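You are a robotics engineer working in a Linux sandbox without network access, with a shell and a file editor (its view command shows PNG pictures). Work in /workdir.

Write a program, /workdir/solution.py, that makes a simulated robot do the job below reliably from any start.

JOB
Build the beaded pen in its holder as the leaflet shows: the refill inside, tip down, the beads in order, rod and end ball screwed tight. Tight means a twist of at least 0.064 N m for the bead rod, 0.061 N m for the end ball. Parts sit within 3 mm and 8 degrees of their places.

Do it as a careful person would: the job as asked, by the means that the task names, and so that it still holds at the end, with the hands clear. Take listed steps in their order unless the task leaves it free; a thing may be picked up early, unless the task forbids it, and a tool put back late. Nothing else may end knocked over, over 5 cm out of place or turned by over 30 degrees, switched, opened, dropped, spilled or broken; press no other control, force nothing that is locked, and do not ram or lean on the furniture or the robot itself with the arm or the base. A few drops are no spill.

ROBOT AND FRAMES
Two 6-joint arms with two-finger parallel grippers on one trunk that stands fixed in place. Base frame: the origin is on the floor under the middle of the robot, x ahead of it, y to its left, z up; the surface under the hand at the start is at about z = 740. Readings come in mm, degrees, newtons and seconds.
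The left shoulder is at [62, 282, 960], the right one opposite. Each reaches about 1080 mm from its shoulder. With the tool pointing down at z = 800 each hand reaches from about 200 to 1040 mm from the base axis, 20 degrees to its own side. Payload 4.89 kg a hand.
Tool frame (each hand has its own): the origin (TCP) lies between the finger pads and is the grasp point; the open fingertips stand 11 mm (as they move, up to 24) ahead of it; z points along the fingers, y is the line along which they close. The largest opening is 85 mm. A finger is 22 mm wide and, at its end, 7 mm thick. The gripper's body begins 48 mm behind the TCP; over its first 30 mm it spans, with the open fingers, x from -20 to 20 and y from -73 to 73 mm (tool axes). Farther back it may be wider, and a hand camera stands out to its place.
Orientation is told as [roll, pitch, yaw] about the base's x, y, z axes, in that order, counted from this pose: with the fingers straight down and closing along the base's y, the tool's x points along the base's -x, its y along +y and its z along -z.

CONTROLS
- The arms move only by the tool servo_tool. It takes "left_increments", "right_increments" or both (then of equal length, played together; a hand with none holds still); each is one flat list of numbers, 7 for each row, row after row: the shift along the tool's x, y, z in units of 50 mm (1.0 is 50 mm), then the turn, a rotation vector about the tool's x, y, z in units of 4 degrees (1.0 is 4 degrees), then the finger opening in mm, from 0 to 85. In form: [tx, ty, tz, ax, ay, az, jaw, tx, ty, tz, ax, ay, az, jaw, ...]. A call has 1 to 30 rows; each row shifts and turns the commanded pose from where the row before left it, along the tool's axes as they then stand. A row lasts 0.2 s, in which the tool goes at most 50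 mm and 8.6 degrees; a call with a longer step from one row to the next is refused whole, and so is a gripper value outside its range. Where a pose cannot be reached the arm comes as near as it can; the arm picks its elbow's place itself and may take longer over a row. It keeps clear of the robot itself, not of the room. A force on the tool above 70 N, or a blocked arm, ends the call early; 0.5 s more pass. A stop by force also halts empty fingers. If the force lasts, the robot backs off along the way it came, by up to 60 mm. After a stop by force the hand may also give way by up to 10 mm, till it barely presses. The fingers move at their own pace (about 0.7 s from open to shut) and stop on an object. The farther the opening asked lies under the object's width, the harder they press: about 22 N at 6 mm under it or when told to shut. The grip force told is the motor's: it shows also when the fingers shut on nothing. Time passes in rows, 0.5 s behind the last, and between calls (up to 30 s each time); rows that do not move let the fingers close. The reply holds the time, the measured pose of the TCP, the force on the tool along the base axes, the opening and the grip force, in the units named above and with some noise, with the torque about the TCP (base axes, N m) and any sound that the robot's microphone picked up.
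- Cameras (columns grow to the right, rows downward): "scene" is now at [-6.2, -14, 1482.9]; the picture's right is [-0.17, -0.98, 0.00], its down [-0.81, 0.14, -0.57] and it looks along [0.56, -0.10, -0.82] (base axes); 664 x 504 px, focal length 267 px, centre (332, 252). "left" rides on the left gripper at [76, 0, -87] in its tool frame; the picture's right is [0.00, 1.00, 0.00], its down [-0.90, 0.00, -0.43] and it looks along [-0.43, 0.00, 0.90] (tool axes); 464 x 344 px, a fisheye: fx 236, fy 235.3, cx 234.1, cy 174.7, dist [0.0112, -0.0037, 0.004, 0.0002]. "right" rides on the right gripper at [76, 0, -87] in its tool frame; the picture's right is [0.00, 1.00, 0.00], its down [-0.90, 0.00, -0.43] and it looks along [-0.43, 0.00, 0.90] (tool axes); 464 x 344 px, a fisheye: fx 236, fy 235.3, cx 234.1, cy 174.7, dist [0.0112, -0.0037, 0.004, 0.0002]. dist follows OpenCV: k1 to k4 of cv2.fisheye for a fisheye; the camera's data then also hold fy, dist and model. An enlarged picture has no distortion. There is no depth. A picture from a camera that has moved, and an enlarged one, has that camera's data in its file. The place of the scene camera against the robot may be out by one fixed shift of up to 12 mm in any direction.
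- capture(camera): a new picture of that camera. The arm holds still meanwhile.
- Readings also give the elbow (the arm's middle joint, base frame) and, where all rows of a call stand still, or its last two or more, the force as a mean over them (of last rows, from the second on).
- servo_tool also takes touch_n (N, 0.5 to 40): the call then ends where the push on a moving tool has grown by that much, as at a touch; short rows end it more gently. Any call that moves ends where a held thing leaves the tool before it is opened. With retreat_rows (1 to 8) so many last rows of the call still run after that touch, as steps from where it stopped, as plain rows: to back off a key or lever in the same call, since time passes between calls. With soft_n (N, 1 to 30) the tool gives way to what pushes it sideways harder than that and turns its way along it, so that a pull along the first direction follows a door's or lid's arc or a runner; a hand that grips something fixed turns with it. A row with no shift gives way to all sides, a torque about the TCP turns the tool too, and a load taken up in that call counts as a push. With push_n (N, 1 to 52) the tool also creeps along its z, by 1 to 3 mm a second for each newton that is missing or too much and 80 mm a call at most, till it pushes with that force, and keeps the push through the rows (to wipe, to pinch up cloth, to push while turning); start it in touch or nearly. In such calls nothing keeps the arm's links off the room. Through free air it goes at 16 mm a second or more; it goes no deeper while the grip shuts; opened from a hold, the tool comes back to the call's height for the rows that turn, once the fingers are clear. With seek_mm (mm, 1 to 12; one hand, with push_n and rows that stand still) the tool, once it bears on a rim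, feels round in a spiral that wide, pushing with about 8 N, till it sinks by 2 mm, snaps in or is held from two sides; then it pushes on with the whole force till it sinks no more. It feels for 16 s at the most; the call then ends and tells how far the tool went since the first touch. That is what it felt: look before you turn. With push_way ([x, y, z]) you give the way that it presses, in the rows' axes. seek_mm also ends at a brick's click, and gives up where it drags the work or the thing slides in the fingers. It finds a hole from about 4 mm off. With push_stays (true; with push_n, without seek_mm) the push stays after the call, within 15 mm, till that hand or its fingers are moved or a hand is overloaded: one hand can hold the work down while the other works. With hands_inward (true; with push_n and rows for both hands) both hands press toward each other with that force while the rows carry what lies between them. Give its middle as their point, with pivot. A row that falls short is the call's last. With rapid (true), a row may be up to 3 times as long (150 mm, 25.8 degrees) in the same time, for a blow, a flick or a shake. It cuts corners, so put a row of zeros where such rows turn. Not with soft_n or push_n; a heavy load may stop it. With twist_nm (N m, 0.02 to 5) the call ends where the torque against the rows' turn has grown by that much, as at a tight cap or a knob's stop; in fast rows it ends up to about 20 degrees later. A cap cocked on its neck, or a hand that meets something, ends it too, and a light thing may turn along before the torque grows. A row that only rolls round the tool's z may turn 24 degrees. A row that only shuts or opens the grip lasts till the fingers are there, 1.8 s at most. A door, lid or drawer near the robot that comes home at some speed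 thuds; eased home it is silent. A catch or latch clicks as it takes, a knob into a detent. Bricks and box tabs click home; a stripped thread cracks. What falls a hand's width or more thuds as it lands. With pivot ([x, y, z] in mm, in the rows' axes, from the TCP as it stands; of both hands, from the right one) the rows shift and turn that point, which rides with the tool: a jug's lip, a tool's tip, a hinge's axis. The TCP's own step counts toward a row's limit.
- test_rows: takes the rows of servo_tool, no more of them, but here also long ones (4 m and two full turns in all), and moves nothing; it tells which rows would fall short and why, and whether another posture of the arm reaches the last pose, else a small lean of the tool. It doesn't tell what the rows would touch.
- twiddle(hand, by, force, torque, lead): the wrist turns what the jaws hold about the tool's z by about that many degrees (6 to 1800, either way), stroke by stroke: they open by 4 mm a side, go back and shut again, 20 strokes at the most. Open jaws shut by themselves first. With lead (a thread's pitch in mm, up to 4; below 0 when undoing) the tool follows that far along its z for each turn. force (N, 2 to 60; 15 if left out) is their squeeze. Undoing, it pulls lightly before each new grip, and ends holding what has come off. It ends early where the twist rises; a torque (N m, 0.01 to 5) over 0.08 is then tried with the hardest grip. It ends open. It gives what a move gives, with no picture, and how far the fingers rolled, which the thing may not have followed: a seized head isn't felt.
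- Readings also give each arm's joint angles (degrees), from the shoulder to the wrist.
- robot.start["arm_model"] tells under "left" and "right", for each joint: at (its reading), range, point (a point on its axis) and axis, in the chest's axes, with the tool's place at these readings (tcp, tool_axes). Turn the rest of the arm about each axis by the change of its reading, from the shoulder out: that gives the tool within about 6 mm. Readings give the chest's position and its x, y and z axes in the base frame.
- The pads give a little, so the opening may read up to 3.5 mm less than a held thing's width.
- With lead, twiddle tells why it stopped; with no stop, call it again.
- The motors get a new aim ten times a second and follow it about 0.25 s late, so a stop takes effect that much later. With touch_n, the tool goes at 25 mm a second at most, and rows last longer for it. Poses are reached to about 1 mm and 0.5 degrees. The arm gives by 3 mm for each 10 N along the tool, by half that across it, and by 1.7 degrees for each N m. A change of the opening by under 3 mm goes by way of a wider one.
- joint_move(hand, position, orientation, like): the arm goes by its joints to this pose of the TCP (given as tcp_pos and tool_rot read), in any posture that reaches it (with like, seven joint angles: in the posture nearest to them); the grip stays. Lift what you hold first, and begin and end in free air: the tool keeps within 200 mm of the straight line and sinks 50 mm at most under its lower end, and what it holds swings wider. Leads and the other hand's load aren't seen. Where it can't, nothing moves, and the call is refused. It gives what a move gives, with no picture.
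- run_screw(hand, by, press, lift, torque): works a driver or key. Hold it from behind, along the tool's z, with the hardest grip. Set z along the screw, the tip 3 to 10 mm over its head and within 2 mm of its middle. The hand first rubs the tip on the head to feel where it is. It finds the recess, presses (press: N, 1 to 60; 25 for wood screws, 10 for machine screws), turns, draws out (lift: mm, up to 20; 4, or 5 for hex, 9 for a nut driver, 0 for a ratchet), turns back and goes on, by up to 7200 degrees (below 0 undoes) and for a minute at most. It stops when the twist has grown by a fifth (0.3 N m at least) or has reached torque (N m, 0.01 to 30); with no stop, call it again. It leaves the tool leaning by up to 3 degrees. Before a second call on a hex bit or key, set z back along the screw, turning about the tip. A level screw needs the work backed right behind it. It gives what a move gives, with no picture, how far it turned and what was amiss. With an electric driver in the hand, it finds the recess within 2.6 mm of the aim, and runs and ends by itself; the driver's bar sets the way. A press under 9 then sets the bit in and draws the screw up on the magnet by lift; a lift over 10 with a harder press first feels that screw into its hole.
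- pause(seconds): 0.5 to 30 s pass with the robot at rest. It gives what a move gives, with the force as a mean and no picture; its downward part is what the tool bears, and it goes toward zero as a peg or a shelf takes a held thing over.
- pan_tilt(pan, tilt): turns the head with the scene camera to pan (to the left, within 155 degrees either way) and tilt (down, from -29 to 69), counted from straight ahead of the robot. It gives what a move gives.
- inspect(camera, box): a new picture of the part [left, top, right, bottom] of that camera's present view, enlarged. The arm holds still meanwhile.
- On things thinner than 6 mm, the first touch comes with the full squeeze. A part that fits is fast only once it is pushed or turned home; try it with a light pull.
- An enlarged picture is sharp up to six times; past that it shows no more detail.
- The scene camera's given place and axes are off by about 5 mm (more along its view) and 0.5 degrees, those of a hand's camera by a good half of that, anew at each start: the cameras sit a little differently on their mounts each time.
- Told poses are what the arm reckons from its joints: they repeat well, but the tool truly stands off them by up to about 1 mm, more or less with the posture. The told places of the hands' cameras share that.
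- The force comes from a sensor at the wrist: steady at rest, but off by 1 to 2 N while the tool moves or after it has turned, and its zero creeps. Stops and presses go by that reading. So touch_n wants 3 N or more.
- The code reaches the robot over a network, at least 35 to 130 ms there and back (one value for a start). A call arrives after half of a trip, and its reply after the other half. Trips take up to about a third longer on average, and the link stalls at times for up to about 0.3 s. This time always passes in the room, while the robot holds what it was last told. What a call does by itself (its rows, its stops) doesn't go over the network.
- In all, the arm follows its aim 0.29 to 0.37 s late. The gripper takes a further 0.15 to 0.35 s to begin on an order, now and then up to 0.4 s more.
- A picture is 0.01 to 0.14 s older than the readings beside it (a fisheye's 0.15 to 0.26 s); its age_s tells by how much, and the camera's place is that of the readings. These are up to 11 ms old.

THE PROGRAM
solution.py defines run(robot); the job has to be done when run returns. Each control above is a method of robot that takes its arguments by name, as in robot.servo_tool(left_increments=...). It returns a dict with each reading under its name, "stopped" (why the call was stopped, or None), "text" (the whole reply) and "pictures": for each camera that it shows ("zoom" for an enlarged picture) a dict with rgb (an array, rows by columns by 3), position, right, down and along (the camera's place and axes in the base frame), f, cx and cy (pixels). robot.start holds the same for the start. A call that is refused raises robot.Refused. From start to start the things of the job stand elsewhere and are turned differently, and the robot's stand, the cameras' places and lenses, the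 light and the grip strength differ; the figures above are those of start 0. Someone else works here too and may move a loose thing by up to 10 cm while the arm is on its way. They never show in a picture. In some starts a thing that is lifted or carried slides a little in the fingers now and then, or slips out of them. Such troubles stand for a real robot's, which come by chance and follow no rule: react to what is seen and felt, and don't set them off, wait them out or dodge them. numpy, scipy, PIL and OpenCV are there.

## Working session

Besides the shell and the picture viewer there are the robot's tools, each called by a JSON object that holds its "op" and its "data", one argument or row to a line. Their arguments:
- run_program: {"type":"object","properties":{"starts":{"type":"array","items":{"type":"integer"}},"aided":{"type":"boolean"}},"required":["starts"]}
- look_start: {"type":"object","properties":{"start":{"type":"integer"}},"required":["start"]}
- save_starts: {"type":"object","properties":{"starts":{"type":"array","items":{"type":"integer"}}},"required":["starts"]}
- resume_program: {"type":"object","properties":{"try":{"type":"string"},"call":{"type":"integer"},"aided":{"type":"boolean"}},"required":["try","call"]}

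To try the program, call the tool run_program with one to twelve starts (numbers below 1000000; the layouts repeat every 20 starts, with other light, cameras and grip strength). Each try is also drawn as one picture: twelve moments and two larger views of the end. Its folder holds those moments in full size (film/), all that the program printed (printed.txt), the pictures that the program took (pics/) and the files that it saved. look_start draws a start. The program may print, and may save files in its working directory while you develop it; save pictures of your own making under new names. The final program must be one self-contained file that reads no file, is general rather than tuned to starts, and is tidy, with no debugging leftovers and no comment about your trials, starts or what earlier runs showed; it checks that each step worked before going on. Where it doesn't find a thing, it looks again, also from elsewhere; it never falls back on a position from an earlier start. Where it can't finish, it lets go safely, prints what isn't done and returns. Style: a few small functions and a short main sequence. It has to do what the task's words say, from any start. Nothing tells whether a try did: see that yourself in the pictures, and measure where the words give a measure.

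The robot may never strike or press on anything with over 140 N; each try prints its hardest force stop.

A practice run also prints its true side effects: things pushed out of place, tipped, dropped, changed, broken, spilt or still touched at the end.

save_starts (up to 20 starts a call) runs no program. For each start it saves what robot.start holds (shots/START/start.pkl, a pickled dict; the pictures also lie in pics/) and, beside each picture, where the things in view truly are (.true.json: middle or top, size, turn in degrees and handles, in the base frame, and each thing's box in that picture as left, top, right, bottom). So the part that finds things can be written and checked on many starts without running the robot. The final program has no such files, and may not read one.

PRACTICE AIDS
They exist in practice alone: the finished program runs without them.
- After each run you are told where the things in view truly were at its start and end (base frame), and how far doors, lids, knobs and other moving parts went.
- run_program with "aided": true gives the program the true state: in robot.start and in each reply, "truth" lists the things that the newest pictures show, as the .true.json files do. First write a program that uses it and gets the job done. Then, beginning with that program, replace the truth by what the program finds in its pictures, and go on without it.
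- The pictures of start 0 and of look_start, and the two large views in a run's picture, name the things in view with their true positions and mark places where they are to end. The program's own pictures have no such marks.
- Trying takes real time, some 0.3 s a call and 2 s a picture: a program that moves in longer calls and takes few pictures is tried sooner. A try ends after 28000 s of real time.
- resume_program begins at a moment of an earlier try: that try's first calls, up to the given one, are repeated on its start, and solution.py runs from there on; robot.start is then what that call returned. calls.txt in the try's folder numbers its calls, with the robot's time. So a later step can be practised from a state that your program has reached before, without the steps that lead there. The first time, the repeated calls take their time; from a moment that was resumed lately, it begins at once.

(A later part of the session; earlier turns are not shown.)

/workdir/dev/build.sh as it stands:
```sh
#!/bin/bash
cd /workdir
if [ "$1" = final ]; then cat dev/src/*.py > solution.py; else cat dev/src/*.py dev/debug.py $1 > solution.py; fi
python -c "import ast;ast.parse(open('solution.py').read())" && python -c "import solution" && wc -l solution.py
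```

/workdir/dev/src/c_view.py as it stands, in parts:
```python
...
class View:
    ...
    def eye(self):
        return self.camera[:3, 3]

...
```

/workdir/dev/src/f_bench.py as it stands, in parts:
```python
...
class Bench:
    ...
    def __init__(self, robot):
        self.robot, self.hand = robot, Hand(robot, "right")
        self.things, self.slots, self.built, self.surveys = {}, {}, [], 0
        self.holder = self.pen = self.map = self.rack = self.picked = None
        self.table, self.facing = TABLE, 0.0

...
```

{"op": "run_program", "data": {
  "starts": [35,27,29,26,33,21,23,24,28,31]
}}

```text
start 35: the program crashed; ended at 7 s after 6 calls; force stops 0; side effects: none; picture: runs/020_start35/film.png
truly, at the start (base frame, mm): pen barrel middle [421.0, 217.0, 785.0], turned -32.0 degrees; ink refill middle [461.0, 194.0, 785.0], turned -32.0 degrees; pink bead middle [674.0, -12.0, 747.0], turned -105.0 degrees; gold spacer middle [620.0, -131.0, 757.0], turned -31.0 degrees; dotted bead middle [496.0, -117.0, 748.0], turned -97.0 degrees; gold spacer middle [726.0, -136.0, 757.0], turned -31.0 degrees; yellow bead middle [810.0, -39.0, 748.0], turned -49.0 degrees; bead rod middle [499.0, 168.0, 790.0], turned -32.0 degrees; end ball middle [660.0, -155.0, 760.0], turned -31.0 degrees; beaded pen leaflet middle [687.0, 225.0, 873.0], turned -49.0 degrees; purple bead middle [701.0, -179.0, 761.0], turned -31.0 degrees; pen parts rack middle [459.0, 193.0, 758.0], turned -32.0 degrees; green bead middle [645.0, -88.0, 761.0], turned -31.0 degrees; bead board middle [686.0, -112.0, 749.0], turned -31.0 degrees; green tape middle [788.0, -337.0, 749.0], turned -155.0 degrees; eraser middle [841.0, -284.0, 748.0], turned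 -37.0 degrees
truly, at the end (base frame, mm): pen barrel middle [421.0, 217.0, 785.0], turned -32.0 degrees; ink refill middle [461.0, 194.0, 785.0], turned -32.0 degrees; pink bead middle [674.0, -12.0, 747.0], turned -105.0 degrees; gold spacer middle [620.0, -131.0, 757.0], turned -31.0 degrees; dotted bead middle [496.0, -117.0, 748.0], turned -97.0 degrees; bead rod middle [499.0, 168.0, 790.0], turned -32.0 degrees; end ball middle [660.0, -155.0, 760.0], turned -31.0 degrees; purple bead middle [701.0, -179.0, 761.0], turned -31.0 degrees; green bead middle [645.0, -88.0, 761.0], turned -31.0 degrees; green tape middle [788.0, -337.0, 749.0], turned -155.0 degrees; bead board middle [686.0, -112.0, 749.0], turned -31.0 degrees
truly, parts that move: club box left front ear turns from 90 (shut) to 0 (open) degrees: -0 at the start, -0 to -0 on the way, -0 at the end
Traceback (most recent call last):
  File "solution.py", line 1124, in run
    t0 = _time.time(); _run(_Robot(robot)); print('END built', len(_S['bench'].built), 'troubles', _S['trouble'], 'calls', _S['calls'], 'time', _S['t'], 'real %.0f' % (_time.time() - t0), 'cpu %.0f' % _time.process_time())
                       ~~~~^^^^^^^^^^^^^^^
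  File "solution.py", line 1028, in run
    set_up(bench)
    ~~~~~~^^^^^^^
  File "solution.py", line 723, in set_up
    calibrate(bench)
    ~~~~~~~~~^^^^^^^
  File "solution.py", line 1100, in g
    try: r = f(bench, *a, **k)
             ~^^^^^^^^^^^^^^^^
  File "solution.py", line 738, in calibrate
    wide = look(apply(bench.holder, top), 0, 0, (-30, 0, 240), 95)
  File "solution.py", line 735, in look
    bench.go(roomiest(options, bench.blocks(), gripper(85), 20), jaw=85)
                               ~~~~~~~~~~~~^^
  File "solution.py", line 571, in blocks
    pen = [block(pose(apply(self.pen, UP * self.tall)), self.table + self.tall, radius=11)] * bool(self.built)
                      ~~~~~^^^^^^^^^^^^^^^^^^^^^^^^^^
  File "solution.py", line 44, in apply
    return np.asarray(points, float) @ frame[:3, :3].T + frame[:3, 3]
                                       ~~~~~^^^^^^^^
TypeError: 'NoneType' object is not subscriptable

start 27: the program crashed; ended at 6 s after 6 calls; force stops 0; side effects: none; picture: runs/020_start27/film.png
truly, at the start (base frame, mm): pen barrel middle [638.0, 203.0, 785.0], turned -68.0 degrees; ink refill middle [656.0, 161.0, 785.0], turned -68.0 degrees; pink bead middle [784.0, -89.0, 755.0], turned -100.0 degrees; dotted bead middle [779.0, 47.0, 748.0], turned 171.0 degrees; yellow bead middle [795.0, -245.0, 747.0], turned 162.0 degrees; bead rod middle [673.0, 117.0, 790.0], turned -68.0 degrees; purple bead middle [760.0, -226.0, 761.0], turned -62.0 degrees; pen parts rack middle [655.0, 161.0, 758.0], turned -68.0 degrees; green bead middle [761.0, -120.0, 761.0], turned -62.0 degrees; bead board middle [783.0, -161.0, 749.0], turned -62.0 degrees; beaded pen leaflet middle [872.0, 262.0, 873.0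], turned -33.0 degrees; green tape middle [929.0, -337.0, 749.0], turned -155.0 degrees
truly, at the end (base frame, mm): pen barrel middle [638.0, 203.0, 785.0], turned -68.0 degrees; ink refill middle [656.0, 161.0, 785.0], turned -68.0 degrees; pink bead middle [784.0, -89.0, 755.0], turned -100.0 degrees; gold spacer middle [717.0, -143.0, 757.0], turned -62.0 degrees; dotted bead middle [779.0, 47.0, 748.0], turned 171.0 degrees; yellow bead middle [795.0, -245.0, 747.0], turned 162.0 degrees; bead rod middle [673.0, 117.0, 790.0], turned -68.0 degrees; end ball middle [738.0, -185.0, 760.0], turned -62.0 degrees; purple bead middle [760.0, -226.0, 761.0], turned -62.0 degrees; green bead middle [761.0, -120.0, 761.0], turned -62.0 degrees; bead board middle [783.0, -161.0, 749.0], turned -62.0 degrees
Traceback (most recent call last):
  File "solution.py", line 1124, in run
    t0 = _time.time(); _run(_Robot(robot)); print('END built', len(_S['bench'].built), 'troubles', _S['trouble'], 'calls', _S['calls'], 'time', _S['t'], 'real %.0f' % (_time.time() - t0), 'cpu %.0f' % _time.process_time())
                       ~~~~^^^^^^^^^^^^^^^
  File "solution.py", line 1028, in run
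    set_up(bench)
    ~~~~~~^^^^^^^
  File "solution.py", line 723, in set_up
    calibrate(bench)
    ~~~~~~~~~^^^^^^^
  File "solution.py", line 1100, in g
    try: r = f(bench, *a, **k)
             ~^^^^^^^^^^^^^^^^
  File "solution.py", line 738, in calibrate
    wide = look(apply(bench.holder, top), 0, 0, (-30, 0, 240), 95)
  File "solution.py", line 735, in look
    bench.go(roomiest(options, bench.blocks(), gripper(85), 20), jaw=85)
                               ~~~~~~~~~~~~^^
  File "solution.py", line 571, in blocks
    pen = [block(pose(apply(self.pen, UP * self.tall)), self.table + self.tall, radius=11)] * bool(self.built)
                      ~~~~~^^^^^^^^^^^^^^^^^^^^^^^^^^
  File "solution.py", line 44, in apply
    return np.asarray(points, float) @ frame[:3, :3].T + frame[:3, 3]
                                       ~~~~~^^^^^^^^
TypeError: 'NoneType' object is not subscriptable

start 29: the program crashed; ended at 5 s after 6 calls; force stops 0; side effects: none; picture: runs/020_start29/film.png
truly, at the start (base frame, mm): pen barrel middle [416.0, 180.0, 785.0], turned -69.0 degrees; ink refill middle [434.0, 138.0, 785.0], turned -69.0 degrees; pink bead middle [519.0, 315.0, 747.0], turned -122.0 degrees; gold spacer middle [622.0, 73.0, 757.0], turned -54.0 degrees; dotted bead middle [494.0, 44.0, 748.0], turned 22.0 degrees; gold spacer middle [718.0, 27.0, 757.0], turned -54.0 degrees; yellow bead middle [596.0, 97.0, 747.0], turned 172.0 degrees; bead rod middle [449.0, 94.0, 790.0], turned -69.0 degrees; end ball middle [650.0, 35.0, 760.0], turned -54.0 degrees; beaded pen leaflet middle [747.0, 352.0, 873.0], turned -48.0 degrees; purple bead middle [678.0, -3.0, 761.0], turned -54.0 degrees; green tape middle [788.0, -195.0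, 749.0], turned -155.0 degrees; pen parts rack middle [432.0, 138.0, 758.0], turned -69.0 degrees; bead board middle [690.0, 65.0, 749.0], turned -54.0 degrees; green bead middle [662.0, 102.0, 761.0], turned -54.0 degrees; eraser middle [841.0, -142.0, 748.0], turned -37.0 degrees
truly, at the end (base frame, mm): pen barrel middle [416.0, 180.0, 785.0], turned -69.0 degrees; ink refill middle [434.0, 138.0, 785.0], turned -69.0 degrees; pink bead middle [519.0, 315.0, 747.0], turned -122.0 degrees; gold spacer middle [622.0, 73.0, 757.0], turned -54.0 degrees; dotted bead middle [494.0, 44.0, 748.0], turned 22.0 degrees; gold spacer middle [718.0, 27.0, 757.0], turned -54.0 degrees; yellow bead middle [596.0, 97.0, 747.0], turned 172.0 degrees; bead rod middle [449.0, 94.0, 790.0], turned -69.0 degrees; end ball middle [650.0, 35.0, 760.0], turned -54.0 degrees; purple bead middle [678.0, -3.0, 761.0], turned -54.0 degrees; green tape middle [788.0, -195.0, 749.0], turned -155.0 degrees
truly, parts that move: club box left front ear turns from 90 (shut) to 0 (open) degrees: -0 at the start, -0 to -0 on the way, -0 at the end
Traceback (most recent call last):
  File "solution.py", line 1124, in run
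    t0 = _time.time(); _run(_Robot(robot)); print('END built', len(_S['bench'].built), 'troubles', _S['trouble'], 'calls', _S['calls'], 'time', _S['t'], 'real %.0f' % (_time.time() - t0), 'cpu %.0f' % _time.process_time())
                       ~~~~^^^^^^^^^^^^^^^
  File "solution.py", line 1028, in run
    set_up(bench)
    ~~~~~~^^^^^^^
  File "solution.py", line 723, in set_up
    calibrate(bench)
    ~~~~~~~~~^^^^^^^
  File "solution.py", line 1100, in g
    try: r = f(bench, *a, **k)
             ~^^^^^^^^^^^^^^^^
  File "solution.py", line 738, in calibrate
    wide = look(apply(bench.holder, top), 0, 0, (-30, 0, 240), 95)
  File "solution.py", line 735, in look
    bench.go(roomiest(options, bench.blocks(), gripper(85), 20), jaw=85)
                               ~~~~~~~~~~~~^^
  File "solution.py", line 571, in blocks
    pen = [block(pose(apply(self.pen, UP * self.tall)), self.table + self.tall, radius=11)] * bool(self.built)
                      ~~~~~^^^^^^^^^^^^^^^^^^^^^^^^^^
  File "solution.py", line 44, in apply
    return np.asarray(points, float) @ frame[:3, :3].T + frame[:3, 3]
                                       ~~~~~^^^^^^^^
TypeError: 'NoneType' object is not subscriptable

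start 26: the program crashed; ended at 6 s after 6 calls; force stops 0; side effects: none; picture: runs/020_start26/film.png
truly, at the start (base frame, mm): pen barrel middle [377.0, 268.0, 785.0], turned -96.0 degrees; ink refill middle [373.0, 223.0, 785.0], turned -96.0 degrees; pink bead middle [534.0, -229.0, 747.0], turned 68.0 degrees; gold spacer middle [301.0, 92.0, 757.0], turned -88.0 degrees; dotted bead middle [521.0, 134.0, 748.0], turned -156.0 degrees; gold spacer middle [355.0, 0.0, 757.0], turned -88.0 degrees; yellow bead middle [462.0, -220.0, 747.0], turned 31.0 degrees; bead rod middle [367.0, 177.0, 790.0], turned -96.0 degrees; end ball middle [303.0, 45.0, 760.0], turned -88.0 degrees; notepad middle [519.0, -345.0, 748.0], turned -94.0 degrees; eraser middle [444.0, -345.0, 748.0], turned -82.0 degrees; club box left lid wing middle [598.0, -447.0, 741.0], turned to 0.0 degrees (shut 90.0, open 0.0); club box left back ear middle [521.0, -436.0, 741.0], turned to 0.0 degrees (shut 90.0, open 0.0); blue ribbon spool middle [809.0, -235.0, 754.0], turned 90.0 degrees; pen parts rack middle [372.0, 224.0, 758.0], turned -96.0 degrees; beaded pen leaflet middle [725.0, 84.0, 873.0], turned -95.0 degrees
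truly, at the end (base frame, mm): pen barrel middle [377.0, 268.0, 785.0], turned -96.0 degrees; ink refill middle [373.0, 223.0, 785.0], turned -96.0 degrees; pink bead middle [534.0, -229.0, 747.0], turned 68.0 degrees; gold spacer middle [301.0, 92.0, 757.0], turned -88.0 degrees; dotted bead middle [521.0, 134.0, 748.0], turned -156.0 degrees; gold spacer middle [355.0, 0.0, 757.0], turned -88.0 degrees; yellow bead middle [462.0, -220.0, 747.0], turned 31.0 degrees; bead rod middle [367.0, 177.0, 790.0], turned -96.0 degrees; end ball middle [303.0, 45.0, 760.0], turned -88.0 degrees; notepad middle [519.0, -345.0, 748.0], turned -94.0 degrees; eraser middle [444.0, -345.0, 748.0], turned -82.0 degrees; club box left lid wing middle [598.0, -447.0, 741.0], turned to 0.0 degrees (shut 90.0, open 0.0); club box left back ear middle [521.0, -436.0, 741.0], turned to 0.0 degrees (shut 90.0, open 0.0)
truly, parts that move: club box left lid wing turns from 90 (shut) to 0 (open) degrees: 0 at the start, 0 to 0 on the way, 0 at the end; club box left back ear turns from 90 (shut) to 0 (open) degrees: 0 at the start, 0 to 0 on the way, 0 at the end; club box left side turns from 90 (shut) to 0 (open) degrees: 0 at the start, 0 to 0 on the way, 0 at the end
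Traceback (most recent call last):
  File "solution.py", line 1124, in run
    t0 = _time.time(); _run(_Robot(robot)); print('END built', len(_S['bench'].built), 'troubles', _S['trouble'], 'calls', _S['calls'], 'time', _S['t'], 'real %.0f' % (_time.time() - t0), 'cpu %.0f' % _time.process_time())
                       ~~~~^^^^^^^^^^^^^^^
  File "solution.py", line 1028, in run
    set_up(bench)
    ~~~~~~^^^^^^^
  File "solution.py", line 723, in set_up
    calibrate(bench)
    ~~~~~~~~~^^^^^^^
  File "solution.py", line 1100, in g
    try: r = f(bench, *a, **k)
             ~^^^^^^^^^^^^^^^^
  File "solution.py", line 738, in calibrate
    wide = look(apply(bench.holder, top), 0, 0, (-30, 0, 240), 95)
  File "solution.py", line 735, in look
    bench.go(roomiest(options, bench.blocks(), gripper(85), 20), jaw=85)
                               ~~~~~~~~~~~~^^
  File "solution.py", line 571, in blocks
    pen = [block(pose(apply(self.pen, UP * self.tall)), self.table + self.tall, radius=11)] * bool(self.built)
                      ~~~~~^^^^^^^^^^^^^^^^^^^^^^^^^^
  File "solution.py", line 44, in apply
    return np.asarray(points, float) @ frame[:3, :3].T + frame[:3, 3]
                                       ~~~~~^^^^^^^^
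TypeError: 'NoneType' object is not subscriptable

start 33: the program crashed; ended at 7 s after 6 calls; force stops 0; side effects: none; picture: runs/020_start33/film.png
truly, at the start (base frame, mm): pen barrel middle [444.0, -39.0, 785.0], turned -61.0 degrees; ink refill middle [467.0, -79.0, 785.0], turned -61.0 degrees; pink bead middle [348.0, -449.0, 747.0], turned 90.0 degrees; gold spacer middle [398.0, -433.0, 757.0], turned -81.0 degrees; dotted bead middle [560.0, -355.0, 748.0], turned 141.0 degrees; gold spacer middle [463.0, -517.0, 757.0], turned -81.0 degrees; yellow bead middle [343.0, -370.0, 747.0], turned -16.0 degrees; bead rod middle [489.0, -120.0, 790.0], turned -61.0 degrees; end ball middle [406.0, -479.0, 760.0], turned -81.0 degrees; purple bead middle [413.0, -525.0, 761.0], turned -81.0 degrees; green bead middle [447.0, -425.0, 761.0], turned -81.0 degrees; bead board middle [455.0, -471.0, 749.0], turned -81.0 degrees; pen parts rack middle [466.0, -79.0, 758.0], turned -61.0 degrees; eraser middle [444.0, -695.0, 748.0], turned -82.0 degrees; notepad middle [519.0, -695.0, 748.0], turned -94.0 degrees; green tape middle [369.0, -695.0, 749.0], turned 160.0 degrees
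truly, at the end (base frame, mm): pen barrel middle [444.0, -39.0, 785.0], turned -61.0 degrees; ink refill middle [467.0, -79.0, 785.0], turned -61.0 degrees; pink bead middle [348.0, -449.0, 747.0], turned 90.0 degrees; gold spacer middle [398.0, -433.0, 757.0], turned -81.0 degrees; dotted bead middle [560.0, -355.0, 748.0], turned 141.0 degrees; gold spacer middle [463.0, -517.0, 757.0], turned -81.0 degrees; yellow bead middle [343.0, -370.0, 747.0], turned -16.0 degrees; bead rod middle [489.0, -120.0, 790.0], turned -61.0 degrees; end ball middle [406.0, -479.0, 760.0], turned -81.0 degrees; purple bead middle [413.0, -525.0, 761.0], turned -81.0 degrees; green bead middle [447.0, -425.0, 761.0], turned -81.0 degrees; bead board middle [455.0, -471.0, 749.0], turned -81.0 degrees; eraser middle [444.0, -695.0, 748.0], turned -82.0 degrees; notepad middle [519.0, -695.0, 748.0], turned -94.0 degrees
truly, parts that move: club box left side turns from 90 (shut) to 0 (open) degrees: 0 at the start, 0 to 0 on the way, 0 at the end
Traceback (most recent call last):
  File "solution.py", line 1124, in run
    t0 = _time.time(); _run(_Robot(robot)); print('END built', len(_S['bench'].built), 'troubles', _S['trouble'], 'calls', _S['calls'], 'time', _S['t'], 'real %.0f' % (_time.time() - t0), 'cpu %.0f' % _time.process_time())
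                       ~~~~^^^^^^^^^^^^^^^
  File "solution.py", line 1028, in run
    set_up(bench)
    ~~~~~~^^^^^^^
  File "solution.py", line 723, in set_up
    calibrate(bench)
    ~~~~~~~~~^^^^^^^
  File "solution.py", line 1100, in g
    try: r = f(bench, *a, **k)
             ~^^^^^^^^^^^^^^^^
  File "solution.py", line 738, in calibrate
    wide = look(apply(bench.holder, top), 0, 0, (-30, 0, 240), 95)
  File "solution.py", line 735, in look
    bench.go(roomiest(options, bench.blocks(), gripper(85), 20), jaw=85)
                               ~~~~~~~~~~~~^^
  File "solution.py", line 571, in blocks
    pen = [block(pose(apply(self.pen, UP * self.tall)), self.table + self.tall, radius=11)] * bool(self.built)
                      ~~~~~^^^^^^^^^^^^^^^^^^^^^^^^^^
  File "solution.py", line 44, in apply
    return np.asarray(points, float) @ frame[:3, :3].T + frame[:3, 3]
                                       ~~~~~^^^^^^^^
TypeError: 'NoneType' object is not subscriptable

start 21: the program crashed; ended at 6 s after 6 calls; force stops 0; side effects: none; picture: runs/020_start21/film.png
truly, at the start (base frame, mm): pen barrel middle [451.0, 155.0, 785.0], turned -55.0 degrees; ink refill middle [478.0, 119.0, 785.0], turned -55.0 degrees; pink bead middle [568.0, -159.0, 747.0], turned 4.0 degrees; gold spacer middle [634.0, -169.0, 757.0], turned -60.0 degrees; dotted bead middle [480.0, -114.0, 748.0], turned -173.0 degrees; yellow bead middle [519.0, 16.0, 747.0], turned -29.0 degrees; bead rod middle [503.0, 80.0, 790.0], turned -55.0 degrees; end ball middle [657.0, -209.0, 760.0], turned -60.0 degrees; purple bead middle [681.0, -250.0, 761.0], turned -60.0 degrees; green bead middle [677.0, -144.0, 761.0], turned -60.0 degrees; bead board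 middle [700.0, -184.0, 749.0], turned -60.0 degrees; pen parts rack middle [477.0, 118.0, 758.0], turned -55.0 degrees; beaded pen leaflet middle [742.0, 138.0, 873.0], turned -53.0 degrees; green tape middle [823.0, -372.0, 749.0], turned -155.0 degrees; eraser middle [876.0, -319.0, 748.0], turned -37.0 degrees; club box left front ear middle [881.0, -442.0, 741.0], turned to -0.0 degrees (shut 90.0, open 0.0)
truly, at the end (base frame, mm): pen barrel middle [451.0, 155.0, 785.0], turned -55.0 degrees; ink refill middle [478.0, 119.0, 785.0], turned -55.0 degrees; pink bead middle [568.0, -159.0, 747.0], turned 4.0 degrees; dotted bead middle [480.0, -114.0, 748.0], turned -173.0 degrees; yellow bead middle [519.0, 16.0, 747.0], turned -29.0 degrees; bead rod middle [503.0, 80.0, 790.0], turned -55.0 degrees; end ball middle [657.0, -209.0, 760.0], turned -60.0 degrees; purple bead middle [681.0, -250.0, 761.0], turned -60.0 degrees; green bead middle [677.0, -144.0, 761.0], turned -60.0 degrees; bead board middle [700.0, -184.0, 749.0], turned -60.0 degrees
truly, parts that move: club box left front ear turns from 90 (shut) to 0 (open) degrees: -0 at the start, -0 to -0 on the way, -0 at the end
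Traceback (most recent call last):
  File "solution.py", line 1124, in run
    t0 = _time.time(); _run(_Robot(robot)); print('END built', len(_S['bench'].built), 'troubles', _S['trouble'], 'calls', _S['calls'], 'time', _S['t'], 'real %.0f' % (_time.time() - t0), 'cpu %.0f' % _time.process_time())
                       ~~~~^^^^^^^^^^^^^^^
  File "solution.py", line 1028, in run
    set_up(bench)
    ~~~~~~^^^^^^^
  File "solution.py", line 723, in set_up
    calibrate(bench)
    ~~~~~~~~~^^^^^^^
  File "solution.py", line 1100, in g
    try: r = f(bench, *a, **k)
             ~^^^^^^^^^^^^^^^^
  File "solution.py", line 738, in calibrate
    wide = look(apply(bench.holder, top), 0, 0, (-30, 0, 240), 95)
  File "solution.py", line 735, in look
    bench.go(roomiest(options, bench.blocks(), gripper(85), 20), jaw=85)
                               ~~~~~~~~~~~~^^
  File "solution.py", line 571, in blocks
    pen = [block(pose(apply(self.pen, UP * self.tall)), self.table + self.tall, radius=11)] * bool(self.built)
                      ~~~~~^^^^^^^^^^^^^^^^^^^^^^^^^^
  File "solution.py", line 44, in apply
    return np.asarray(points, float) @ frame[:3, :3].T + frame[:3, 3]
                                       ~~~~~^^^^^^^^
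TypeError: 'NoneType' object is not subscriptable

start 23: the program crashed; ended at 7 s after 6 calls; force stops 0; side effects: none; picture: runs/020_start23/film.png
truly, at the start (base frame, mm): pen barrel middle [413.0, 25.0, 785.0], turned -41.0 degrees; ink refill middle [449.0, -4.0, 785.0], turned -41.0 degrees; pink bead middle [800.0, -131.0, 747.0], turned -124.0 degrees; gold spacer middle [610.0, -29.0, 757.0], turned -62.0 degrees; dotted bead middle [832.0, -100.0, 748.0], turned 105.0 degrees; gold spacer middle [698.0, -89.0, 757.0], turned -62.0 degrees; yellow bead middle [561.0, 123.0, 747.0], turned -140.0 degrees; bead rod middle [483.0, -35.0, 790.0], turned -41.0 degrees; end ball middle [632.0, -70.0, 760.0], turned -62.0 degrees; purple bead middle [653.0, -112.0, 761.0], turned -62.0 degrees; beaded pen leaflet middle [748.0, 241.0, 873.0], turned -32.0 degrees; green tape middle [823.0, -301.0, 749.0], turned -155.0 degrees; pen parts rack middle [447.0, -4.0, 758.0], turned -41.0 degrees; green bead middle [654.0, -6.0, 761.0], turned -62.0 degrees; eraser middle [876.0, -248.0, 748.0], turned -37.0 degrees; bead board middle [676.0, -47.0, 749.0], turned -62.0 degrees
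truly, at the end (base frame, mm): pen barrel middle [413.0, 25.0, 785.0], turned -41.0 degrees; ink refill middle [449.0, -4.0, 785.0], turned -41.0 degrees; pink bead middle [800.0, -131.0, 747.0], turned -124.0 degrees; gold spacer middle [610.0, -29.0, 757.0], turned -62.0 degrees; dotted bead middle [832.0, -100.0, 748.0], turned 105.0 degrees; yellow bead middle [561.0, 123.0, 747.0], turned -140.0 degrees; bead rod middle [483.0, -35.0, 790.0], turned -41.0 degrees; purple bead middle [653.0, -112.0, 761.0], turned -62.0 degrees; green tape middle [823.0, -301.0, 749.0], turned -155.0 degrees
truly, parts that move: club box left front ear turns from 90 (shut) to 0 (open) degrees: -0 at the start, -0 to -0 on the way, -0 at the end; club box left side turns from 90 (shut) to 0 (open) degrees: 0 at the start, 0 to 0 on the way, 0 at the end
Traceback (most recent call last):
  File "solution.py", line 1124, in run
    t0 = _time.time(); _run(_Robot(robot)); print('END built', len(_S['bench'].built), 'troubles', _S['trouble'], 'calls', _S['calls'], 'time', _S['t'], 'real %.0f' % (_time.time() - t0), 'cpu %.0f' % _time.process_time())
                       ~~~~^^^^^^^^^^^^^^^
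  File "solution.py", line 1028, in run
    set_up(bench)
    ~~~~~~^^^^^^^
  File "solution.py", line 723, in set_up
    calibrate(bench)
    ~~~~~~~~~^^^^^^^
  File "solution.py", line 1100, in g
    try: r = f(bench, *a, **k)
             ~^^^^^^^^^^^^^^^^
  File "solution.py", line 738, in calibrate
    wide = look(apply(bench.holder, top), 0, 0, (-30, 0, 240), 95)
  File "solution.py", line 735, in look
    bench.go(roomiest(options, bench.blocks(), gripper(85), 20), jaw=85)
                               ~~~~~~~~~~~~^^
  File "solution.py", line 571, in blocks
    pen = [block(pose(apply(self.pen, UP * self.tall)), self.table + self.tall, radius=11)] * bool(self.built)
                      ~~~~~^^^^^^^^^^^^^^^^^^^^^^^^^^
  File "solution.py", line 44, in apply
    return np.asarray(points, float) @ frame[:3, :3].T + frame[:3, 3]
                                       ~~~~~^^^^^^^^
TypeError: 'NoneType' object is not subscriptable

start 24: the program crashed; ended at 6 s after 6 calls; force stops 0; side effects: none; picture: runs/020_start24/film.png
truly, at the start (base frame, mm): pen barrel middle [472.0, 288.0, 785.0], turned -39.0 degrees; ink refill middle [509.0, 261.0, 785.0], turned -39.0 degrees; pink bead middle [378.0, 111.0, 747.0], turned 151.0 degrees; gold spacer middle [509.0, -25.0, 757.0], turned -55.0 degrees; dotted bead middle [657.0, 91.0, 748.0], turned -107.0 degrees; gold spacer middle [604.0, -73.0, 757.0], turned -55.0 degrees; yellow bead middle [607.0, -153.0, 747.0], turned 43.0 degrees; bead rod middle [544.0, 231.0, 790.0], turned -39.0 degrees; end ball middle [536.0, -63.0, 760.0], turned -55.0 degrees; beaded pen leaflet middle [723.0, 343.0, 873.0], turned -34.0 degrees; purple bead middle [563.0, -102.0, 761.0], turned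 -55.0 degrees; pen parts rack middle [507.0, 260.0, 758.0], turned -39.0 degrees; bead board middle [577.0, -35.0, 749.0], turned -55.0 degrees; green bead middle [550.0, 4.0, 761.0], turned -55.0 degrees; green tape middle [788.0, -266.0, 749.0], turned -155.0 degrees
truly, at the end (base frame, mm): pen barrel middle [472.0, 288.0, 785.0], turned -39.0 degrees; ink refill middle [509.0, 261.0, 785.0], turned -39.0 degrees; pink bead middle [378.0, 111.0, 747.0], turned 151.0 degrees; gold spacer middle [509.0, -25.0, 757.0], turned -55.0 degrees; dotted bead middle [657.0, 91.0, 748.0], turned -107.0 degrees; gold spacer middle [604.0, -73.0, 757.0], turned -55.0 degrees; yellow bead middle [607.0, -153.0, 747.0], turned 43.0 degrees; bead rod middle [544.0, 231.0, 790.0], turned -39.0 degrees; end ball middle [536.0, -63.0, 760.0], turned -55.0 degrees; purple bead middle [563.0, -102.0, 761.0], turned -55.0 degrees; green bead middle [550.0, 4.0, 761.0], turned -55.0 degrees; bead board middle [577.0, -35.0, 749.0], turned -55.0 degrees
Traceback (most recent call last):
  File "solution.py", line 1124, in run
    t0 = _time.time(); _run(_Robot(robot)); print('END built', len(_S['bench'].built), 'troubles', _S['trouble'], 'calls', _S['calls'], 'time', _S['t'], 'real %.0f' % (_time.time() - t0), 'cpu %.0f' % _time.process_time())
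                       ~~~~^^^^^^^^^^^^^^^
  File "solution.py", line 1028, in run
    set_up(bench)
    ~~~~~~^^^^^^^
  File "solution.py", line 723, in set_up
    calibrate(bench)
    ~~~~~~~~~^^^^^^^
  File "solution.py", line 1100, in g
    try: r = f(bench, *a, **k)
             ~^^^^^^^^^^^^^^^^
  File "solution.py", line 738, in calibrate
    wide = look(apply(bench.holder, top), 0, 0, (-30, 0, 240), 95)
  File "solution.py", line 735, in look
    bench.go(roomiest(options, bench.blocks(), gripper(85), 20), jaw=85)
                               ~~~~~~~~~~~~^^
  File "solution.py", line 571, in blocks
    pen = [block(pose(apply(self.pen, UP * self.tall)), self.table + self.tall, radius=11)] * bool(self.built)
                      ~~~~~^^^^^^^^^^^^^^^^^^^^^^^^^^
  File "solution.py", line 44, in apply
    return np.asarray(points, float) @ frame[:3, :3].T + frame[:3, 3]
                                       ~~~~~^^^^^^^^
TypeError: 'NoneType' object is not subscriptable

start 28: the program crashed; ended at 6 s after 6 calls; force stops 0; side effects: none; picture: runs/020_start28/film.png
truly, at the start (base frame, mm): pen barrel middle [345.0, 3.0, 785.0], turned -9.0 degrees; ink refill middle [390.0, -3.0, 785.0], turned -9.0 degrees; pink bead middle [520.0, -216.0, 747.0], turned -97.0 degrees; gold spacer middle [618.0, -187.0, 757.0], turned -48.0 degrees; dotted bead middle [491.0, -122.0, 748.0], turned 135.0 degrees; yellow bead middle [633.0, -265.0, 747.0], turned 111.0 degrees; bead rod middle [436.0, -11.0, 790.0], turned -9.0 degrees; end ball middle [649.0, -222.0, 760.0], turned -48.0 degrees; beaded pen leaflet middle [731.0, 55.0, 873.0], turned -48.0 degrees; purple bead middle [681.0, -257.0, 761.0], turned -48.0 degrees; pen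 parts rack middle [390.0, -4.0, 758.0], turned -9.0 degrees; green bead middle [655.0, -154.0, 761.0], turned -48.0 degrees; bead board middle [686.0, -188.0, 749.0], turned -48.0 degrees; green tape middle [823.0, -443.0, 749.0], turned -155.0 degrees
truly, at the end (base frame, mm): pen barrel middle [345.0, 3.0, 785.0], turned -9.0 degrees; ink refill middle [390.0, -3.0, 785.0], turned -9.0 degrees; pink bead middle [520.0, -216.0, 747.0], turned -97.0 degrees; gold spacer middle [618.0, -187.0, 757.0], turned -48.0 degrees; dotted bead middle [491.0, -122.0, 748.0], turned 135.0 degrees; yellow bead middle [633.0, -265.0, 747.0], turned 111.0 degrees; bead rod middle [436.0, -11.0, 790.0], turned -9.0 degrees; end ball middle [649.0, -222.0, 760.0], turned -48.0 degrees; purple bead middle [681.0, -257.0, 761.0], turned -48.0 degrees
Traceback (most recent call last):
  File "solution.py", line 1124, in run
    t0 = _time.time(); _run(_Robot(robot)); print('END built', len(_S['bench'].built), 'troubles', _S['trouble'], 'calls', _S['calls'], 'time', _S['t'], 'real %.0f' % (_time.time() - t0), 'cpu %.0f' % _time.process_time())
                       ~~~~^^^^^^^^^^^^^^^
  File "solution.py", line 1028, in run
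    set_up(bench)
    ~~~~~~^^^^^^^
  File "solution.py", line 723, in set_up
    calibrate(bench)
    ~~~~~~~~~^^^^^^^
  File "solution.py", line 1100, in g
    try: r = f(bench, *a, **k)
             ~^^^^^^^^^^^^^^^^
  File "solution.py", line 738, in calibrate
    wide = look(apply(bench.holder, top), 0, 0, (-30, 0, 240), 95)
  File "solution.py", line 735, in look
    bench.go(roomiest(options, bench.blocks(), gripper(85), 20), jaw=85)
                               ~~~~~~~~~~~~^^
  File "solution.py", line 571, in blocks
    pen = [block(pose(apply(self.pen, UP * self.tall)), self.table + self.tall, radius=11)] * bool(self.built)
                      ~~~~~^^^^^^^^^^^^^^^^^^^^^^^^^^
  File "solution.py", line 44, in apply
    return np.asarray(points, float) @ frame[:3, :3].T + frame[:3, 3]
                                       ~~~~~^^^^^^^^
TypeError: 'NoneType' object is not subscriptable

start 31: the program crashed; ended at 7 s after 6 calls; force stops 0; side effects: none; picture: runs/020_start31/film.png
truly, at the start (base frame, mm): pen barrel middle [393.0, 169.0, 785.0], turned -75.0 degrees; ink refill middle [406.0, 125.0, 785.0], turned -75.0 degrees; pink bead middle [332.0, -149.0, 747.0], turned -124.0 degrees; gold spacer middle [433.0, 5.0, 757.0], turned -86.0 degrees; dotted bead middle [544.0, 98.0, 748.0], turned -165.0 degrees; gold spacer middle [489.0, -86.0, 757.0], turned -86.0 degrees; yellow bead middle [329.0, -25.0, 747.0], turned 30.0 degrees; bead rod middle [417.0, 80.0, 790.0], turned -75.0 degrees; end ball middle [436.0, -42.0, 760.0], turned -86.0 degrees; beaded pen leaflet middle [757.0, 137.0, 873.0], turned -91.0 degrees; notepad middle [519.0, -345.0, 748.0], turned -94.0 degrees; purple bead middle [439.0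, -89.0, 761.0], turned -86.0 degrees; pen parts rack middle [405.0, 125.0, 758.0], turned -75.0 degrees; eraser middle [444.0, -345.0, 748.0], turned -82.0 degrees; bead board middle [486.0, -39.0, 749.0], turned -86.0 degrees; green bead middle [483.0, 8.0, 761.0], turned -86.0 degrees
truly, at the end (base frame, mm): pen barrel middle [393.0, 169.0, 785.0], turned -75.0 degrees; ink refill middle [406.0, 125.0, 785.0], turned -75.0 degrees; pink bead middle [332.0, -149.0, 747.0], turned -124.0 degrees; gold spacer middle [433.0, 5.0, 757.0], turned -86.0 degrees; dotted bead middle [544.0, 98.0, 748.0], turned -165.0 degrees; gold spacer middle [489.0, -86.0, 757.0], turned -86.0 degrees; yellow bead middle [329.0, -25.0, 747.0], turned 30.0 degrees; bead rod middle [417.0, 80.0, 790.0], turned -75.0 degrees; end ball middle [436.0, -42.0, 760.0], turned -86.0 degrees; purple bead middle [439.0, -89.0, 761.0], turned -86.0 degrees; notepad middle [519.0, -345.0, 748.0], turned -94.0 degrees; eraser middle [444.0, -345.0, 748.0], turned -82.0 degrees; bead board middle [486.0, -39.0, 749.0], turned -86.0 degrees
truly, parts that move: club box left back ear turns from 90 (shut) to 0 (open) degrees: 0 at the start, 0 to 0 on the way, 0 at the end
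Traceback (most recent call last):
  File "solution.py", line 1124, in run
    t0 = _time.time(); _run(_Robot(robot)); print('END built', len(_S['bench'].built), 'troubles', _S['trouble'], 'calls', _S['calls'], 'time', _S['t'], 'real %.0f' % (_time.time() - t0), 'cpu %.0f' % _time.process_time())
                       ~~~~^^^^^^^^^^^^^^^
  File "solution.py", line 1028, in run
    set_up(bench)
    ~~~~~~^^^^^^^
  File "solution.py", line 723, in set_up
    calibrate(bench)
    ~~~~~~~~~^^^^^^^
  File "solution.py", line 1100, in g
    try: r = f(bench, *a, **k)
             ~^^^^^^^^^^^^^^^^
  File "solution.py", line 738, in calibrate
    wide = look(apply(bench.holder, top), 0, 0, (-30, 0, 240), 95)
  File "solution.py", line 735, in look
    bench.go(roomiest(options, bench.blocks(), gripper(85), 20), jaw=85)
                               ~~~~~~~~~~~~^^
  File "solution.py", line 571, in blocks
    pen = [block(pose(apply(self.pen, UP * self.tall)), self.table + self.tall, radius=11)] * bool(self.built)
                      ~~~~~^^^^^^^^^^^^^^^^^^^^^^^^^^
  File "solution.py", line 44, in apply
    return np.asarray(points, float) @ frame[:3, :3].T + frame[:3, 3]
                                       ~~~~~^^^^^^^^
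TypeError: 'NoneType' object is not subscriptable
```

```bash
cd /workdir && cat > dev/tmp.py <<'E'
from dev.ed import *
sub('f_bench.py','''        self.holder = self.pen = self.map = self.rack = self.picked = None
''','''        self.holder = self.pen = np.eye(4)
        self.map = self.rack = self.picked = None
''')
E
python -m dev.tmp; echo 'del STEPS[1:]' > dev/only1.py; dev/build.sh dev/only1.py
```

```text
1126 solution.py
```

{"op": "run_program", "data": {
  "starts": [26]
}}

```text
start 26: the program ran to its end; ended at 80 s after 69 calls; force stops 0; side effects: none; picture: runs/021_start26/film.png
truly, at the start (base frame, mm): pen barrel middle [377.0, 268.0, 785.0], turned -96.0 degrees; ink refill middle [373.0, 223.0, 785.0], turned -96.0 degrees; pink bead middle [534.0, -229.0, 747.0], turned 68.0 degrees; gold spacer middle [301.0, 92.0, 757.0], turned -88.0 degrees; dotted bead middle [521.0, 134.0, 748.0], turned -156.0 degrees; gold spacer middle [355.0, 0.0, 757.0], turned -88.0 degrees; yellow bead middle [462.0, -220.0, 747.0], turned 31.0 degrees; bead rod middle [367.0, 177.0, 790.0], turned -96.0 degrees; end ball middle [303.0, 45.0, 760.0], turned -88.0 degrees; notepad middle [519.0, -345.0, 748.0], turned -94.0 degrees; eraser middle [444.0, -345.0, 748.0], turned -82.0 degrees; club box left lid wing middle [598.0, -447.0, 741.0], turned to 0.0 degrees (shut 90.0, open 0.0); club box left back ear middle [521.0, -436.0, 741.0], turned to 0.0 degrees (shut 90.0, open 0.0); blue ribbon spool middle [809.0, -235.0, 754.0], turned 90.0 degrees; pen parts rack middle [372.0, 224.0, 758.0], turned -96.0 degrees; beaded pen leaflet middle [725.0, 84.0, 873.0], turned -95.0 degrees
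truly, at the end (base frame, mm): pen barrel middle [479.0, 80.0, 787.0], turned -90.0 degrees; ink refill middle [373.0, 223.0, 785.0], turned -96.0 degrees; pink bead middle [534.0, -229.0, 747.0], turned 68.0 degrees; gold spacer middle [301.0, 92.0, 757.0], turned -88.0 degrees; dotted bead middle [521.0, 134.0, 748.0], turned -156.0 degrees; gold spacer middle [355.0, 0.0, 757.0], turned -88.0 degrees; yellow bead middle [462.0, -220.0, 747.0], turned 31.0 degrees; bead rod middle [367.0, 177.0, 790.0], turned -96.0 degrees; end ball middle [303.0, 45.0, 760.0], turned -88.0 degrees; green bead middle [351.0, 94.0, 761.0], turned -88.0 degrees; bead board middle [353.0, 47.0, 749.0], turned -88.0 degrees; purple bead middle [305.0, -2.0, 761.0], turned -88.0 degrees; beaded pen leaflet middle [725.0, 84.0, 873.0], turned -95.0 degrees; pen parts rack middle [372.0, 224.0, 758.0], turned -96.0 degrees
truly, parts that move: club box left lid wing turns from 90 (shut) to 0 (open) degrees: 0 at the start, 0 to 0 on the way, 0 at the end; club box left back ear turns from 90 (shut) to 0 (open) degrees: 0 at the start, 0 to 0 on the way, 0 at the end; club box left side turns from 90 (shut) to 0 (open) degrees: 0 at the start, 0 to 0 on the way, 0 at the end
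END built 1 troubles 0 calls 69 time 80.3 real 113 cpu 13
```

```bash
cd /workdir; grep -v "calibrate m" runs/021_start26/log.txt | cut -c1-170 | head -40;  grep -E "calibrate m" runs/021_start26/log.txt | awk '{printf "%s ", $3}' | tr -d 'm='
```

```text
    survey 1 wood [ 0.13 -0.46  5.12]
[6] calibrate 
    holder [478.38  79.49 739.47] 30.0 fix [-1.92 -0.24  3.84] [-0.03  0.23 -0.11] facing -5.000000000000004
[30] survey 
    survey 35 wood [ 0.16 -0.47  5.16]
[35] add barrel
[35] find barrel
    cannot row 7, 8, 9 (row 7: the arm would meet the other arm; short by 27.0 mm and 0.0 degrees; no clear post
    cannot row 7, 8, 9, 10 (row 7: the arm would meet the other arm; short by 11.0 mm and 1.0 degrees; no clear 
    cannot row 8, 9 (row 8: the arm would meet the other arm; short by 30.0 mm and 1.0 degrees; another posture 
    cannot row 7, 8, 9, 10 (row 7: the arm would meet the other arm; short by 13.0 mm and 1.0 degrees; no clear 
    cannot row 9, 10, 11, 12, 13 (row 9: the arm would meet the other arm; short by 12.0 mm and 8.0 degrees; no 
    fit36 examine m=0.74 at [376.42 267.62 796.68] tilt 0.6 d [-2.11  2.64  0.21] [ 0.  -0.7 19. ]
    fit37 examine m=0.87 at [376.11 267.53 796.66] tilt 0.0 d [-2.42  2.55  0.2 ] [-0. -0.  4.]
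    fit38 examine m=0.87 at [376.03 267.53 796.66] tilt 0.2 d [-2.49  2.55  0.19] [ -0.1   0.1 -15.3]
    tint barrel True [-0.48  0.27] [-0.63  0.23]
[46] pick barrel
    fit39 pick m=0.82 at [376.36 267.75 805.66] tilt 0.2 d [0.31 0.2  0.  ] [ 0.  0. -0.]
    tool [375.9  267.39 867.27] yaw -6 tilt 0 w 12.9 held [-0.44 -0.   17.21] [-0.  0. -1.] foot [  5.5  213.72  50.59]
[52] insert barrel
    fit40 measure_held m=0.69 at [478.32  79.75 870.71] tilt 0.9 d [0.64 0.03 0.45] [ 0.2  0.6 -0. ]
    ! 58 TOUCH [] [478.25  79.35 825.67] F [1.0, 0.6, -0.4] w 12.9
    tool [478.25  79.35 825.67] yaw -0 tilt 1 w 12.9 held [ 0.2   0.03 17.66] [-0.01  0.01 -1.  ] foot [-0.28  0.27  8.54]
[60] on_pen barrel
    fit41 on_pen m=0.84 at [478.03  79.48 807.94] tilt 0.6 d [-0.35 -0.01 -0.53] [-0.5 -0.3  0. ]
    tint barrel True [-0.57  0.29] [-0.53  0.21]
    fit42 measure_mouth m=0.82 at [477.93  79.62 826.25] tilt 0.5 d [-0.01 -0.02  0.38] [ 0.  0. -0.]
    RISE barrel 0.48 lean 0.5 
END built 1 troubles 0 calls 69 time 80.3 real 113 cpu 13
0.73 0.74 0.86 0.84 0.87 0.77 0.87 0.87 0.90 0.73 0.80 0.86 0.87 0.60 0.73 0.73 0.84 0.62 0.80 0.79 0.99 0.54 0.76 0.76 0.97 0.66 0.77 0.80 0.87 0.55 0.90 0.90 0.86 
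```

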